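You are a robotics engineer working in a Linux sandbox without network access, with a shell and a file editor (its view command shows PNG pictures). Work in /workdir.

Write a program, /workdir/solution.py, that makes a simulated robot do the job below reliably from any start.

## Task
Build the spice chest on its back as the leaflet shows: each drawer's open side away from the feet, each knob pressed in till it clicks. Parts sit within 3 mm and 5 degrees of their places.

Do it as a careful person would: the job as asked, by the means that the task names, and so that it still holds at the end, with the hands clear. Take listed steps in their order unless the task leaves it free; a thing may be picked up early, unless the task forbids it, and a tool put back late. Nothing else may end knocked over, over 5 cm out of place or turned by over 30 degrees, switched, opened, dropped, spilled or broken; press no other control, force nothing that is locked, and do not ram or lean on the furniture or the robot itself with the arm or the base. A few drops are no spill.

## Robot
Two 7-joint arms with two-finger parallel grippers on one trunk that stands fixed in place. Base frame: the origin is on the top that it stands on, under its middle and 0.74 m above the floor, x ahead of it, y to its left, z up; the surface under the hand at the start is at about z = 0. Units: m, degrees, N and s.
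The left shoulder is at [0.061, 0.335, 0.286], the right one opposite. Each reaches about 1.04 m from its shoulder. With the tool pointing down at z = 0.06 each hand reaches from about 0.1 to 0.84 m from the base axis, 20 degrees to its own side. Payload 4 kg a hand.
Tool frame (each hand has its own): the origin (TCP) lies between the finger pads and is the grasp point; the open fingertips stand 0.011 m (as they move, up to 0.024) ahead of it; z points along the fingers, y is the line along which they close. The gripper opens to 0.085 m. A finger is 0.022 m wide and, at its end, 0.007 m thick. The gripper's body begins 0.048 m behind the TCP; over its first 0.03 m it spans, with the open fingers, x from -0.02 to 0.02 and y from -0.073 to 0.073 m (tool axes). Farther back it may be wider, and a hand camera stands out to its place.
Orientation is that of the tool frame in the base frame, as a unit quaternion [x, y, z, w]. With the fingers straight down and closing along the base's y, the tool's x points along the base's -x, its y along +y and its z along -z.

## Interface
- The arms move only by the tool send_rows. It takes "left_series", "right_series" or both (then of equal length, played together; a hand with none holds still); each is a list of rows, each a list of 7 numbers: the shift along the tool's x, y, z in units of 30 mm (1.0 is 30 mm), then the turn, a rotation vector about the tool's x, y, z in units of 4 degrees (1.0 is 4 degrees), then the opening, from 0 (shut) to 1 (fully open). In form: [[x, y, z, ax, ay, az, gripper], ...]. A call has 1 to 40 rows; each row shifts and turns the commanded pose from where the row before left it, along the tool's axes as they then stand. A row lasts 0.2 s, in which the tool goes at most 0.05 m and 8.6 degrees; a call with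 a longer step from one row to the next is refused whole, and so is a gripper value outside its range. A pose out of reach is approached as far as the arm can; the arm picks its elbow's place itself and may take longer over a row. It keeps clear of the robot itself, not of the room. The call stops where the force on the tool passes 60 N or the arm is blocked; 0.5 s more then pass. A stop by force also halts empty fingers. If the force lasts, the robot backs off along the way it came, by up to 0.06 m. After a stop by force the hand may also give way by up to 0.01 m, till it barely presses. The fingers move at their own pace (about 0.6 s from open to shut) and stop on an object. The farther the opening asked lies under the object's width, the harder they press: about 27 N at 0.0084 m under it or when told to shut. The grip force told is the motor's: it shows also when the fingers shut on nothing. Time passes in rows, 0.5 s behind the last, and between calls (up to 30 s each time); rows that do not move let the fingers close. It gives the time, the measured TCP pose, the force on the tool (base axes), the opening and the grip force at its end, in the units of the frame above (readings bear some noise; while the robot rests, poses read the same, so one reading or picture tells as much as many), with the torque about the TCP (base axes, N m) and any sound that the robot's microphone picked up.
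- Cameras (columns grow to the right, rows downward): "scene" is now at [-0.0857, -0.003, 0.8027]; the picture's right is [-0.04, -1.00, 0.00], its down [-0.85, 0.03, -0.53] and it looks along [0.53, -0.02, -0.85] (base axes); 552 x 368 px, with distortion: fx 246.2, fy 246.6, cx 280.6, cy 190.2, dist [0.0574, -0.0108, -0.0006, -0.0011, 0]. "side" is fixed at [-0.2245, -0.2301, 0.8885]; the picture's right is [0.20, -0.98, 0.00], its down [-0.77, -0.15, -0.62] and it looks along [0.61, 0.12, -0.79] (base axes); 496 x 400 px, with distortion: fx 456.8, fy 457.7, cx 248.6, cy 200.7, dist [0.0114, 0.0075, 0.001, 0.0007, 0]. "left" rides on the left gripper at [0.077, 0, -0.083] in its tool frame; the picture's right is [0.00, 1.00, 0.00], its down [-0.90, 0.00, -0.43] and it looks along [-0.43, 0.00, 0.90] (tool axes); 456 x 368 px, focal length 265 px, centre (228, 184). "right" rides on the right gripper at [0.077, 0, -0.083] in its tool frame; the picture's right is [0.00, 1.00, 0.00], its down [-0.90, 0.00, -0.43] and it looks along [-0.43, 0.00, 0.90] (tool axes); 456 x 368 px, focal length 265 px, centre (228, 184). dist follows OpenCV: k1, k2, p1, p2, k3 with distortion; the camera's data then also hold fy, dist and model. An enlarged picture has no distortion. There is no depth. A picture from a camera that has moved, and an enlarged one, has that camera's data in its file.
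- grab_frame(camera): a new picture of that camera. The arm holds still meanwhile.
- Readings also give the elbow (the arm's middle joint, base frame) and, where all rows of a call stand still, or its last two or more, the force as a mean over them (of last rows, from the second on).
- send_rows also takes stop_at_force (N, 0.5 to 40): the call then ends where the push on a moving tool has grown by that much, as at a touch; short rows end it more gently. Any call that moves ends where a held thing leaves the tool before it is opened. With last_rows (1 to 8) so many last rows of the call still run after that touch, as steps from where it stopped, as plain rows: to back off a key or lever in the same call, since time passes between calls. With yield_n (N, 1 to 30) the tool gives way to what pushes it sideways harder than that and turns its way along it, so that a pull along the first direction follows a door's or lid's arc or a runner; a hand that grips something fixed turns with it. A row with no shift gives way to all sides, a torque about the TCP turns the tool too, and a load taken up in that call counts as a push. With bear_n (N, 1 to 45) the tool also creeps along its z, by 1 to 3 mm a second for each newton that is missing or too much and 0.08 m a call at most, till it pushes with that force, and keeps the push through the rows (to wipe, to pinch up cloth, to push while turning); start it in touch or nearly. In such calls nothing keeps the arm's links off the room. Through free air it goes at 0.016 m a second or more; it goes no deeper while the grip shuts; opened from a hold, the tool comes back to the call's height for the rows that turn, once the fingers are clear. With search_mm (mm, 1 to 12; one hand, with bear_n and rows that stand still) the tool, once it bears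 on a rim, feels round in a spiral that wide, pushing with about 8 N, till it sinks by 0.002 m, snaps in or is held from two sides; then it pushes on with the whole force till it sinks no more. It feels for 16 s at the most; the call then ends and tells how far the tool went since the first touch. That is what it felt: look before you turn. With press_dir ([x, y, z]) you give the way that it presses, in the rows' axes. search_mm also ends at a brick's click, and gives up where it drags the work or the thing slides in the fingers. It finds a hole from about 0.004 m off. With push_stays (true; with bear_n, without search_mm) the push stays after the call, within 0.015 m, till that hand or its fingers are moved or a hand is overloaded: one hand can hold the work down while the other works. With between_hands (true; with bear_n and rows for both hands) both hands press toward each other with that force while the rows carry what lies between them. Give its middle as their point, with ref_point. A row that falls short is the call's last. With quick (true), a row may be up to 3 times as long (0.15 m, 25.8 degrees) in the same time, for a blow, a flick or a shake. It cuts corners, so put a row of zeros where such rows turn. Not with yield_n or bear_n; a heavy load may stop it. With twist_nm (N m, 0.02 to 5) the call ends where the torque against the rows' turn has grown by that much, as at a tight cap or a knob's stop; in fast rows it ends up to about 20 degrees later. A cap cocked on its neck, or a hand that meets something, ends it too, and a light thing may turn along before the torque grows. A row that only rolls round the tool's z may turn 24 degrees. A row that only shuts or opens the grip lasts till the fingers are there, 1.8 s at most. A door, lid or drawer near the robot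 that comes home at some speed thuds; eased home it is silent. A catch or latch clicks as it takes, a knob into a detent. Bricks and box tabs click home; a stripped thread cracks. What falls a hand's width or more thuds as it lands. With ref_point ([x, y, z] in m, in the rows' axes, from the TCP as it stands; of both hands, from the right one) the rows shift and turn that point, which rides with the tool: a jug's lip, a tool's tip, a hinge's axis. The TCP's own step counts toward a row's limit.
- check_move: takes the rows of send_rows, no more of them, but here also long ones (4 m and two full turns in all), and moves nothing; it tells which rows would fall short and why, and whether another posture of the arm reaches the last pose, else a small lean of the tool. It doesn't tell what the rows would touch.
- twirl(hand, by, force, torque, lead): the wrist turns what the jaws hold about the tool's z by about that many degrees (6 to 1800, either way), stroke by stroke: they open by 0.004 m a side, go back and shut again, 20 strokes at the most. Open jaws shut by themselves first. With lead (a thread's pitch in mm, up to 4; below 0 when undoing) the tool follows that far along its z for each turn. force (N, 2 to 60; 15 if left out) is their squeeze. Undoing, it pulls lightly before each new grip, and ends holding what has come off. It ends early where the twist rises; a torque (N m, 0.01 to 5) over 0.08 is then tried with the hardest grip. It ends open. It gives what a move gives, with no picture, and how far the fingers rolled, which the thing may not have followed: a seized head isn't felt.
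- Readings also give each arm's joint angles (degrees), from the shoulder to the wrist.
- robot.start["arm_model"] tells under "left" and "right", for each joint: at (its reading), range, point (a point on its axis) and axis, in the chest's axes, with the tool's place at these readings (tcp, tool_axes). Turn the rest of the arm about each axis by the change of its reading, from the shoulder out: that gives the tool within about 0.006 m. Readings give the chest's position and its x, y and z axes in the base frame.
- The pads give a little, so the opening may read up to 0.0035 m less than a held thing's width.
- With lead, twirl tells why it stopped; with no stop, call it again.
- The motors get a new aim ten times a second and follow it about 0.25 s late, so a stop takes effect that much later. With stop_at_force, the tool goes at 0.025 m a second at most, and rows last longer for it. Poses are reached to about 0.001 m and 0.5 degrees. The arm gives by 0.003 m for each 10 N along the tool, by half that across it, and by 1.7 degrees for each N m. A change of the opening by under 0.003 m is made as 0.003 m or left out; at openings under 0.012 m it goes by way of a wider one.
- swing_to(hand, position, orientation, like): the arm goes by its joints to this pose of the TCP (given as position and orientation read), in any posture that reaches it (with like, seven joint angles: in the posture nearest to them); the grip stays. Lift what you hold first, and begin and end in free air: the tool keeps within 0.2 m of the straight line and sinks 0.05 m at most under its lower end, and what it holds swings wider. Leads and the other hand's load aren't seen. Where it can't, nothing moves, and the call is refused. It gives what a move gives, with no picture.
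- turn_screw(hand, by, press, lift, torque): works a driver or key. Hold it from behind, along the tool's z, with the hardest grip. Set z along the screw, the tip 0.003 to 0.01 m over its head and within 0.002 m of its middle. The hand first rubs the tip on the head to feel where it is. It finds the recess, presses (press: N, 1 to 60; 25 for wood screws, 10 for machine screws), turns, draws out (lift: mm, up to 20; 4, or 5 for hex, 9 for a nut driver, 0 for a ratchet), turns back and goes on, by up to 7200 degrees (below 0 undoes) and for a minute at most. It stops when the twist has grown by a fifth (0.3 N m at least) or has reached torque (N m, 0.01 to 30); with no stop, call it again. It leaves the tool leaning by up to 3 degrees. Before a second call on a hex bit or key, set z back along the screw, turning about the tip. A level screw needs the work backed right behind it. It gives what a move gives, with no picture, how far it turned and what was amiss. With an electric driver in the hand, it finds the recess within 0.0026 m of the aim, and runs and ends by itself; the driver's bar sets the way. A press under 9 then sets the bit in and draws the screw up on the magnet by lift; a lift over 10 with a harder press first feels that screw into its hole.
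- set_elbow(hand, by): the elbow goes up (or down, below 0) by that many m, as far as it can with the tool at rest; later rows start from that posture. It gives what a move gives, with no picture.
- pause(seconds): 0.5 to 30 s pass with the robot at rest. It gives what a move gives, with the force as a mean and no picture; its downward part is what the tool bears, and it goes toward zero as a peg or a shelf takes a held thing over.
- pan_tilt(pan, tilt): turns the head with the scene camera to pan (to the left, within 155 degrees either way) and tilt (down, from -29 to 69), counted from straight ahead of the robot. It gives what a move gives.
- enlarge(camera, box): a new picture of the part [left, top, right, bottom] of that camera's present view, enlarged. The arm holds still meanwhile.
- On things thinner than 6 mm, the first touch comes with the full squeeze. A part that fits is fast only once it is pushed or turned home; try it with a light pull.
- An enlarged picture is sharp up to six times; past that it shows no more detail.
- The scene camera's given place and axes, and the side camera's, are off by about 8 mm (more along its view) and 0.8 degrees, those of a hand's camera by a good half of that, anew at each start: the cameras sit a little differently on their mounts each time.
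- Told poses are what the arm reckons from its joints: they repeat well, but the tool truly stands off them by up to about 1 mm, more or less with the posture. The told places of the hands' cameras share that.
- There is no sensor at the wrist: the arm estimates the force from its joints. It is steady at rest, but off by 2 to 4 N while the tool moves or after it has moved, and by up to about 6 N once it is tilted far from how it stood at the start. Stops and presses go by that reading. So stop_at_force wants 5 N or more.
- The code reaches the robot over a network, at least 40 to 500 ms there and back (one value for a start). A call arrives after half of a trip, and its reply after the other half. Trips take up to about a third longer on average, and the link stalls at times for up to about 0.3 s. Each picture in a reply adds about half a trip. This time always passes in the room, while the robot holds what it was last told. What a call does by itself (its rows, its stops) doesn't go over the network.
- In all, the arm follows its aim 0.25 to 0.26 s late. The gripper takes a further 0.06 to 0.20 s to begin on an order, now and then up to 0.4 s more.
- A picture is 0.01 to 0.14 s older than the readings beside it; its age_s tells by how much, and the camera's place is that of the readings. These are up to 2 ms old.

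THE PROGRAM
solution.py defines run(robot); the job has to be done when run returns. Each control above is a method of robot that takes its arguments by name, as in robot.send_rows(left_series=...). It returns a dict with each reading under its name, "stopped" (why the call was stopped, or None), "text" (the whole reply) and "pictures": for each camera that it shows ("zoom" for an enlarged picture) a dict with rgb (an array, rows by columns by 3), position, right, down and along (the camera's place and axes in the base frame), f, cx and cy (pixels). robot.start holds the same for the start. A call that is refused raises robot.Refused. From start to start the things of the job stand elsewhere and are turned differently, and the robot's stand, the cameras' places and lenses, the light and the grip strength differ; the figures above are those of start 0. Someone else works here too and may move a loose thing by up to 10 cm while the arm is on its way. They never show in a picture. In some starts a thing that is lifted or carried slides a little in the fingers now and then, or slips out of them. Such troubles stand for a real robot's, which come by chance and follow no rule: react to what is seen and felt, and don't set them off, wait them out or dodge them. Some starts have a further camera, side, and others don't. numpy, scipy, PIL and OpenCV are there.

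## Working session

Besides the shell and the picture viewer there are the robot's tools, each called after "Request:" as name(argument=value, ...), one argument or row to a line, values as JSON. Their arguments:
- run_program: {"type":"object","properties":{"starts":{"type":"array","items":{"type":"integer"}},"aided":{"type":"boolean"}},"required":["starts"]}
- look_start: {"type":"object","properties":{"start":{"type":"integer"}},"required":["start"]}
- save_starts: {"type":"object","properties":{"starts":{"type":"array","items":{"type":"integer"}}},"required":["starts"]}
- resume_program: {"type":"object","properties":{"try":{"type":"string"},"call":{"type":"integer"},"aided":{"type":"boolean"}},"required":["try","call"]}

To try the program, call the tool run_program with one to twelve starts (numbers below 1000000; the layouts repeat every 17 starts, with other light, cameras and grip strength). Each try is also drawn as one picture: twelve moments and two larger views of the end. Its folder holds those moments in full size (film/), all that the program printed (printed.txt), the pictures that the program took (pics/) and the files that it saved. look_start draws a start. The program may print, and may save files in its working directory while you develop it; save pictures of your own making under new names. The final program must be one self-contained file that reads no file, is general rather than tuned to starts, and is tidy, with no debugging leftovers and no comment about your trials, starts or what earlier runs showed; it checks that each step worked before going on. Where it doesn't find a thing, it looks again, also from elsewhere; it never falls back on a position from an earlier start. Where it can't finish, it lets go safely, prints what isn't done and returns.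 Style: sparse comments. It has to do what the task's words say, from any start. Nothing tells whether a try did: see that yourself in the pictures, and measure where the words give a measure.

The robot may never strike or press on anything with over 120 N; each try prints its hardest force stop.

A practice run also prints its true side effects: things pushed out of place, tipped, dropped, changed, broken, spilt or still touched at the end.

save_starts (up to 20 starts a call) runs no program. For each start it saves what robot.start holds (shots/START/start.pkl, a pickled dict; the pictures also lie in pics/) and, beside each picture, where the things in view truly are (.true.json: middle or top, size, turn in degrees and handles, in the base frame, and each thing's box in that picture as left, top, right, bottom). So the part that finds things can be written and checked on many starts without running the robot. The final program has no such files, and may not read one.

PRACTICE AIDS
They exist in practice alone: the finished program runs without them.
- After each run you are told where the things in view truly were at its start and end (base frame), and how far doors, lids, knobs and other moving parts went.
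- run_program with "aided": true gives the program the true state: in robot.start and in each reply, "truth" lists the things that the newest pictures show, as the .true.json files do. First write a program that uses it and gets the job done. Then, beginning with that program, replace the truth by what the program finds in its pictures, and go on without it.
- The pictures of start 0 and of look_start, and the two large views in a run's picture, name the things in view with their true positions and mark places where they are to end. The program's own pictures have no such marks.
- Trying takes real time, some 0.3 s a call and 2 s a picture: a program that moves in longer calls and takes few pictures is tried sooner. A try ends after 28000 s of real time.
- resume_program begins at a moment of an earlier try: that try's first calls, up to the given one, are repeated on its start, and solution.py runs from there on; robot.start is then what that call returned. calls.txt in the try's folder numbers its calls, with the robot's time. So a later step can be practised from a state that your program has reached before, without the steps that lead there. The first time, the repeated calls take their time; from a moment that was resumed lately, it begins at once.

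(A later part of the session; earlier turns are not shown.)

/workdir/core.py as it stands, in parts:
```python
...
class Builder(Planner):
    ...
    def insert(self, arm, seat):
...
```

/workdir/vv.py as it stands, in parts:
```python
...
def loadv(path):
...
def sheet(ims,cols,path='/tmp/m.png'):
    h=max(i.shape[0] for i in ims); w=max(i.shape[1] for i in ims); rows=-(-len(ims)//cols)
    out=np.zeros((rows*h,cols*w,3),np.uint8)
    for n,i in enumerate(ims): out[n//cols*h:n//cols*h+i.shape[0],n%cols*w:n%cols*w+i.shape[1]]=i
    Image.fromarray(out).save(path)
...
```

```bash
cd /workdir && cat runs/010_start7/log.txt | cut -c1-220 | tail -130; ls runs/010_start7 runs/011_start7; cat solution.py | tail -50
```

```text
[113 252s] plan narrow divider left 0.0 False
[116 257s] sight 0.9573 [-0.35  0.42 -0.05  0.01  0.    0.63]
[120 264s] grip 0.008 0.008 [ 0.46  0.12 -0.27  0.24  0.1   0.11]
[124 270s] hold 0.8803 [ 0.54  0.16 -0.7   0.01  0.07 -0.15]
[124 270s] chest 0.9957 [315.45 -33.81   0.07] -95.7749
[128 275s] above narrow divider [ -0.49  -1.4  126.  ] 0.0 0
[129 280s] rise 0.0
[129 280s] down [-0.39 -0.16 -0.45] [-3.3  0.4  3.3]
[132 284s] done narrow divider [ 0.4 -0.3 40. ] 1.0 0
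[137 302s] hollow long drawer -1 0.9787 0.348
[137 302s] plan long drawer right 0.0 False
[141 310s] sight 0.9426 [-0.16 -0.26 -0.06  0.01 -0.01 -0.04]
[144 316s] grip 0.0507 0.051 [ 0.17 -0.05  0.24  0.05  0.51 -0.35]
[149 328s] hold 0.8077 [ 1.31  0.09  0.16 -0.01 -0.46  0.19]
[149 328s] chest 0.9588 [314.46 -33.59  -0.08] -95.765
[153 333s] above long drawer box [  0.52   0.22 125.  ] 0.0 0
[154 337s] rise 0.018
[154 337s] down [-0.05  0.41 18.45] [-0.1  0.  -0.2]
[157 341s] done long drawer box [-0.48  0.11 40.  ] 0.0 0
[160 351s] hollow deep drawer -1 0.9885 0.0157
[160 351s] plan deep drawer right 0.0 False
[163 357s] sight 0.8506 [-0.23 -0.04 -0.07 -0.03 -0.    0.01]
[167 364s] grip 0.0428 0.043 [ 0.13 -0.    0.49 -0.1  -0.13 -0.  ]
[171 372s] hold 0.7391 [-0.37  0.08  0.02  0.02 -0.15  0.28]
[171 372s] chest 0.9432 [314.87 -33.43   0.17] -95.6907
[173 374s] above deep drawer box [ -0.15  -0.08 126.  ] 0.0 0
[174 379s] rise 0.018
[174 379s] down [-0.2  -0.11 17.43] [ 0.5 -1.2  1.1]
[177 382s] done deep drawer box [-0.15 -0.08 40.  ] 0.0 0
[179 386s] hollow deep drawer 1 0.9885 0.0197
[179 386s] plan deep drawer left 0.0 False
[186 414s] sight 0.8519 [ 0.39 -0.07 -0.   -0.01  0.01 -0.12]
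[189 420s] grip 0.0431 0.043 [-0.24  0.05 -0.26 -0.01  0.12  0.28]
[194 430s] hold 0.8671 [-0.75 -0.03 -0.2   0.01  0.24  0.37]
[194 430s] chest 0.9188 [315.31 -33.8    0.33] -95.8283
[196 432s] above deep drawer box [ -0.58   0.95 126.  ] 0.0 0
[197 437s] rise 0.018
[197 437s] down [-0.04  0.02 18.54] [ 0.6 -0.2 -2.5]
[200 440s] done deep drawer box [-1.58  0.85 40.  ] 0.0 0
[202 445s] hollow shallow drawer 1 0.9881 0.0255
[202 445s] plan shallow drawer right 0.0 False
[209 475s] sight 0.8303 [-0.22 -0.37 -0.08 -0.01  0.01  0.16]
[213 482s] grip 0.0348 0.035 [ 0.03  0.15  0.31 -0.16  0.    0.06]
[217 489s] hold 0.85 [ 0.31 -0.27  0.71 -0.19 -0.13  0.11]
[217 489s] chest 0.8211 [314.59 -33.35   0.01] -95.7186
[221 493s] above shallow drawer box [ -0.19   0.28 125.  ] 1.0 0
[222 498s] rise 0.018
[222 498s] down [ 0.3  -0.23 18.77] [ 0.1 -0.4  1.9]
[225 501s] done shallow drawer box [-0.19  0.28 40.  ] 0.0 0
[229 515s] hollow shallow drawer 1 0.98 0.6227
[229 515s] plan shallow drawer right 0.0 False
[232 520s] sight 0.875 [ 0.19 -0.04 -0.08  0.01  0.   -0.01]
[237 528s] grip 0.0348 0.035 [-0.54  0.07 -0.39  0.01 -0.16  0.26]
[242 542s] hold 0.8212 [-0.31  0.15  0.23  0.12 -0.12  0.22]
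[242 542s] chest 0.8171 [314.57 -33.23   0.03] -95.8235
[244 544s] above shallow drawer box [ -0.52   0.32 125.  ] 0.0 0
[245 548s] rise 0.018
[245 548s] down [-0.03  0.24 18.67] [1.6 1.  0. ]
[248 552s] done shallow drawer box [-1.41 -0.78 40.  ] 0.0 0
[248 552s] plan knob right 1.9833 False
[253 564s] sight 1.0 [-0.21 -0.53 -0.55  0.22  0.44  0.31]
[256 570s] grip 0.0196 0.02 [-0.25  0.13  0.26 -0.08 -0.11  0.08]
[262 583s] hold 0.9333 [ 0.73  0.13 -0.69  0.08 -1.44 -0.  ]
[262 583s] chest 0.8065 [313.48 -33.29  -0.29] -95.8418
[264 585s] above turned walnut knob [-1.08  0.92  4.  ] -7.0 1
[265 588s] down [0.72 0.02 1.18] [ 4.8 -2.8 10.8]
[269 593s] done turned walnut knob [-0.17  0.51 -8.  ] -7.0 0
[269 593s] plan knob right 2.25 False
[273 600s] sight 1.0 [-0.28  0.25  0.01 -0.3  -0.65 -0.51]
[276 606s] grip 0.0192 0.02 [ 0.08 -0.2   0.15  0.01  0.21 -0.01]
[282 616s] hold 0.8438 [-0.5  -0.17  0.56 -0.94 -3.69  0.  ]
[282 616s] chest 0.6667 [316.29 -33.97   0.01] -95.6432
[285 620s] above turned walnut knob [1.43 1.01 4.  ] -16.0 1
[286 623s] down [-2.36  1.81  3.16] [ 2.3  1.9 20.5]
[290 628s] done turned walnut knob [-16.52   2.68  -8.  ] -89.0 77
[290 628s] plan knob left 0.15 False
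[297 655s] sight 1.0 [-0.28  0.33  0.42 -0.63 -0.66  0.02]
[302 664s] grip 0.0192 0.02 [-0.82 -0.26 -0.04 -0.14 -0.07 -0.26]
[308 674s] hold 0.8582 [ 0.65 -0.06 -1.02 -0.18 -1.11 -0.  ]
[308 674s] chest 0.7345 [315.04 -33.89   0.35] -95.7332
[310 677s] above turned walnut knob [0.47 0.82 5.  ] -14.0 0
[311 680s] down [ 0.49 -0.23 -0.01] [-1.1 -0.1  8.2]
[315 685s] done turned walnut knob [-0.16  0.04 -8.  ] -14.0 0
[315 685s] plan knob right 2.25 False
[324 724s] sight 1.0 [-0.39 -1.69 -0.   -2.77  3.92  1.03]
[328 731s] grip 0.0192 0.02 [-0.67 -0.08  0.34 -0.12  0.13  0.02]
[336 749s] hold 0.6071 [-0.17 -0.17 -0.14  0.1  -0.11  0.  ]
[336 749s] chest 0.768 [314.69 -33.38   0.03] -95.8755
[339 753s] above turned walnut knob [0.88 0.71 3.  ] -15.0 4
[340 756s] down [-1.27  3.22  3.8 ] [ 4.1  4.7 21.3]
[344 761s] done deep drawer box [ -0.03   1.11 -56.  ] -30.0 0
[344 761s] plan knob right 5.9063 True
[348 772s] sight 1.0 [-0.28 -0.09 -1.94 -0.8  -0.07 -2.11]
[351 779s] grip 0.0192 0.0309 [-0.23  0.33 -0.1  -0.16  0.08 -0.29]
[357 794s] plan knob right 0.15 False
[362 806s] sight 1.0 [  1.33 -12.54  -6.29  72.96   0.6   15.87]
[362 806s] plan knob left 1.5 False
[371 843s] sight 1.0 [ 0.02  0.73  0.09 -0.17 -0.54  0.11]
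[374 849s] grip 0.0192 0.02 [-0.48  0.31  0.07 -0.13  0.04  0.09]
[381 864s] hold 0.9867 [-0.81  0.05 -0.85 -0.37  1.58  0.  ]
[381 864s] chest 0.6482 [315.18 -33.58   0.39] -95.7857
[384 868s] above turned walnut knob [1.11 0.44 4.  ] -47.0 1
[385 871s] down [ 0.1  -0.52  0.09] [-0.9  0.6  5. ]
[389 876s] done turned walnut knob [ 1.11  0.44 -8.  ] -47.0 0
[389 876s] plan knob right 0.25 False
[398 916s] sight 1.0 [-0.34 -0.69 -0.75  0.85  0.61  0.49]
[401 922s] grip 0.0192 0.02 [-0.08 -0.22 -0.09  0.2  -0.2  -0.06]
Traceback (most recent call last):
  File "solution.py", line 1548, in run
    b.build()
    ~~~~~~~^^
  File "solution.py", line 1504, in build
    self.install(KNOB, seat @ shift(x, 0, DEPTH + 0.016))
    ~~~~~~~~~~~~^^^^^^^^^^^^^^^^^^^^^^^^^^^^^^^^^^^^^^^^^
  File "solution.py", line 1494, in install
    return self.insert(arm, seat)
           ~~~~~~~~~~~^^^^^^^^^^^
  File "solution.py", line 1459, in insert
    seat = inv(self.chest.T) @ self.land(arm, alike(thing.shape, self.chest.T @ seat))
                               ~~~~~~~~~^^^^^^^^^^^^^^^^^^^^^^^^^^^^^^^^^^^^^^^^^^^^^^
  File "solution.py", line 1445, in land
    self.travel(arm, landings[0][2])
    ~~~~~~~~~~~^^^^^^^^^^^^^^^^^^^^^
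  File "solution.py", line 852, in travel
    across, above, down = self.route(arm, q, arm.opening if opening is None else opening, False)
                          ~~~~~~~~~~^^^^^^^^^^^^^^^^^^^^^^^^^^^^^^^^^^^^^^^^^^^^^^^^^^^^^^^^^^^^
  File "solution.py", line 832, in route
    raise Trouble(f'no free way for the {arm.name} arm')
<run_path>.Trouble: no free way for the right arm
calibration [array([ 4.05,  4.51, -0.3 , -0.07,  0.09,  0.28]), array([-7.7 , -4.36, -0.44,  0.03,  0.31,  0.2 ]), array([-2.81,  3.23,  3.93,  0.16, -0.5 ,  0.78])]
runs/010_start7:
calls.txt
film
film.png
log.txt
pics
printed.txt
solution.py
views.pkl

runs/011_start7:
calls.txt
film
film.png
printed.txt
solution.py
import numpy as np
from scipy.spatial.transform import Rotation
def run(robot):
    r=robot.start; print([k for k in r.keys()])
    for i in range(7):
        R=Rotation.from_quat(r['right_orientation']).as_matrix()
        d=R.T@np.array([0,0,-.0015])/.03
        r=robot.send_rows(right_series=[[*d,0,0,0,0],[0,0,0,0,0,0,0],[0,0,0,0,0,0,0]])
        print(r['right_position'],r['right_force'],r['right_opening'],r['stopped'],[ (k,r[k]) for k in r if not k.startswith(('left','right','chest','head','text','pict','clock','stopped'))], [l for l in r['text'].split('\n') if not l.startswith(('left','right_','chest','head','clock'))])
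    r=robot.send_rows(right_series=[[0,0,0,0,0,0,.4]]*3+[[*(R.T@np.array([0,0,1.])),0,0,0,.4]]*2)
    print(r['text'])
```

View /workdir/runs/010_start7/film.png

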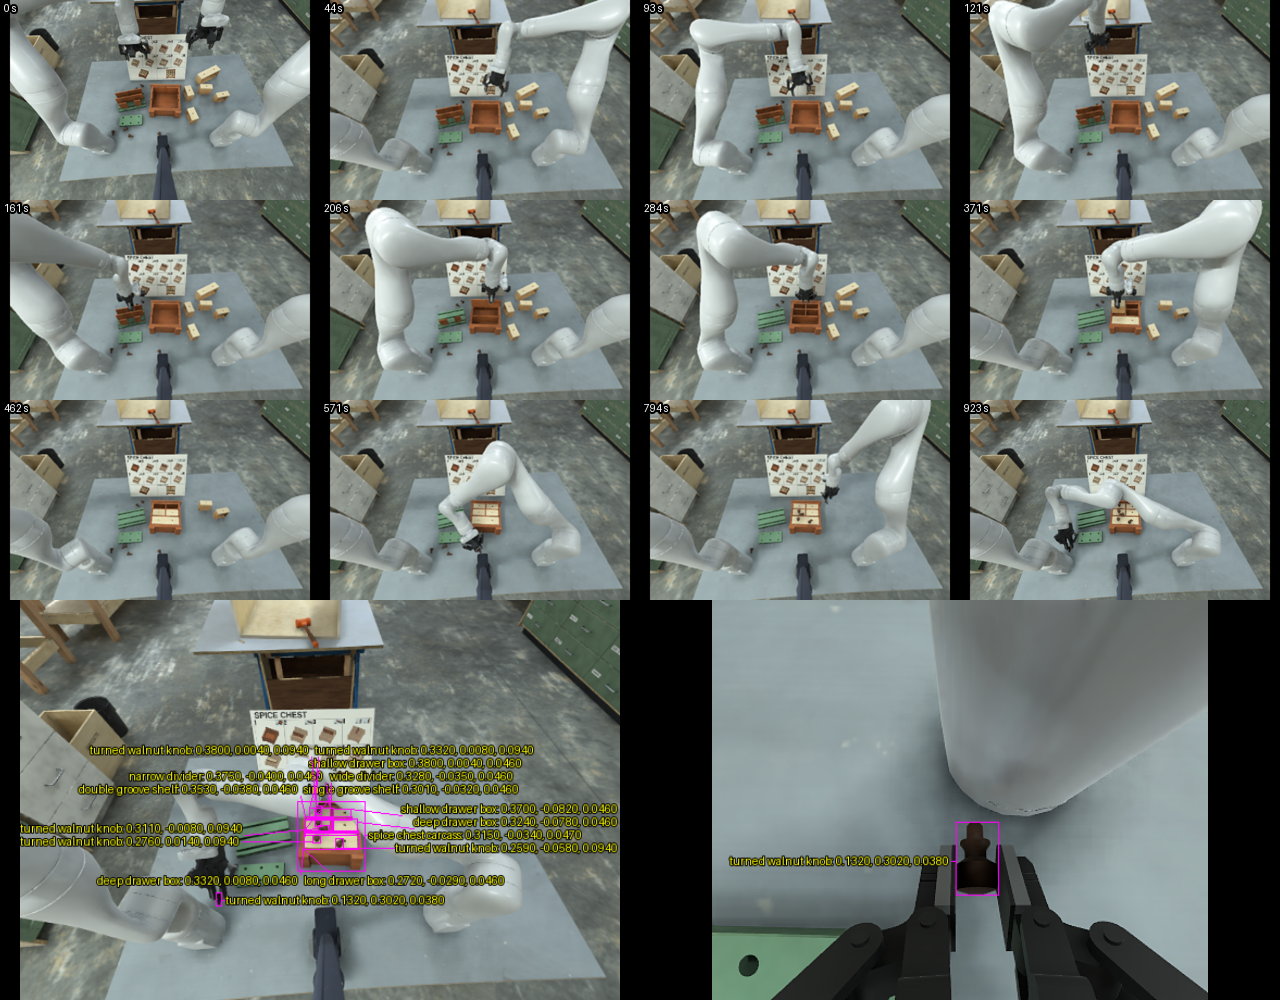

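```bash
cd /workdir && cat > /tmp/a.py <<'E'
import sys; sys.path.insert(0,'/workdir')
from vv import *
d,c,V=loadv('runs/010_start7')
vs=[v for v in V if v.tag in (261,262,307,308,380,381)]
print([(v.tag,round(v.f)) for v in vs])
sheet([v.rgb for v in vs[0::2]+vs[1::2]],3)
E
python /tmp/a.py; cat runs/011_start7/printed.txt | cut -c1-250; tail -5 runs/010_start2/log.txt; grep -n "stopp\|left the" runs/010_start2/log.txt | cut -c1-400
```

```text
[(261, 265), (262, 870), (307, 265), (308, 806), (380, 265), (381, 817)]
['stopped', 'text', 'clock', 'left_position', 'left_orientation', 'left_force', 'left_torque', 'left_opening', 'left_finger_force', 'left_joint angles', 'left_elbow', 'right_position', 'right_orientation', 'right_force', 'right_torque', 'right_openin
[0.2922, 0.0219, 0.114] [4.7, -2.9, 12.7] 0.0196 None [] ["right joints allow a turn about the tool's z of: [180.0, -240.0]"]
[0.2923, 0.022, 0.1129] [3.4, -3.7, 15.3] 0.0196 None [('heard', 'snap')] ["right joints allow a turn about the tool's z of: [180.0, -240.0]", 'heard: snap']
[0.2923, 0.0221, 0.1129] [4.3, -3.7, 17.5] 0.0196 None [] ["right joints allow a turn about the tool's z of: [180.0, -240.0]"]
[0.2922, 0.0222, 0.1112] [3.7, -4.2, 18.2] 0.0196 None [] ["right joints allow a turn about the tool's z of: [180.0, -240.0]"]
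[0.2924, 0.0221, 0.11] [1.9, -4.1, 17.6] 0.0192 None [] ["right joints allow a turn about the tool's z of: [180.0, -240.0]"]
[0.2924, 0.0221, 0.11] [3.2, -4.5, 21.4] 0.0192 None [] ["right joints allow a turn about the tool's z of: [180.0, -240.0]"]
[0.2924, 0.0221, 0.1099] [3.2, -4.8, 23.5] 0.0192 None [] ["right joints allow a turn about the tool's z of: [180.0, -240.0]"]
clock: 600.8
left_position: [0.1201, 0.6705, 0.3697]
left_orientation: [0.767, 0.641, 0.0, 0.0]
left_force: [0.3, 0.8, -1.7]
left_torque: [-0.02, 0.18, 0.11]
left_opening: 0.0851
left_finger_force: 0.0
left_joint angles: [-75.5, 4.3, 5.1, 90.5, -0.4, 85.2, 0.9]
left_elbow: [0.0628, 0.362, 0.7051]
right_position: [0.2904, 0.0215, 0.1589]
right_orientation: [0.895, 0.191, -0.394, 0.085]
right_force: [2.1, -1.3, -3.1]
right_torque: [-0.01, 0.32, -0.08]
right_opening: 0.034
right_finger_force: 0.0
right_joint angles: [44.9, 56.2, -0.9, 62.7, -15.5, 105.9, -19.7]
right_elbow: [0.311, -0.0871, 0.52]
right joints allow a turn about the tool's z of: [170.0, -240.0]
chest position: [0.0, -0.0002, 0.2856]
chest axes: [[1.0, 0.0, 0.0], [0.0, 1.0, 0.0], [0.0, 0.0, 1.0]]
head pan, tilt: [-3.0, 56.1]
    ~~~~~~~~~^^^^^^^^^^^^^^^^^^^^^^
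  File "solution.py", line 777, in move
    raise Trouble(f'the {arm.name} arm was stopped: {reply["stopped"]}')
<run_path>.Trouble: the left arm was stopped: stopped in row 3 (left hand): the held thing left the tool; the commanded pose is now the measured one
calibration [array([ 1.22,  2.59, -4.11, -0.29, -0.19, -0.02]), array([ 0.37,  1.82,  0.92, -0.29,  0.06, -0.24]), array([-1.94,  1.41, 10.43,  0.78, -0.6 ,  0.06])]
14:  call 82 send_rows left joints allow a turn about the tool's z of: [140.0, -330.0] stopped in row 3 (left hand): the held thing left the tool; the commanded pose is now the measured one
29:    raise Trouble(f'the {arm.name} arm was stopped: {reply["stopped"]}')
30:<run_path>.Trouble: the left arm was stopped: stopped in row 3 (left hand): the held thing left the tool; the commanded pose is now the measured one
```

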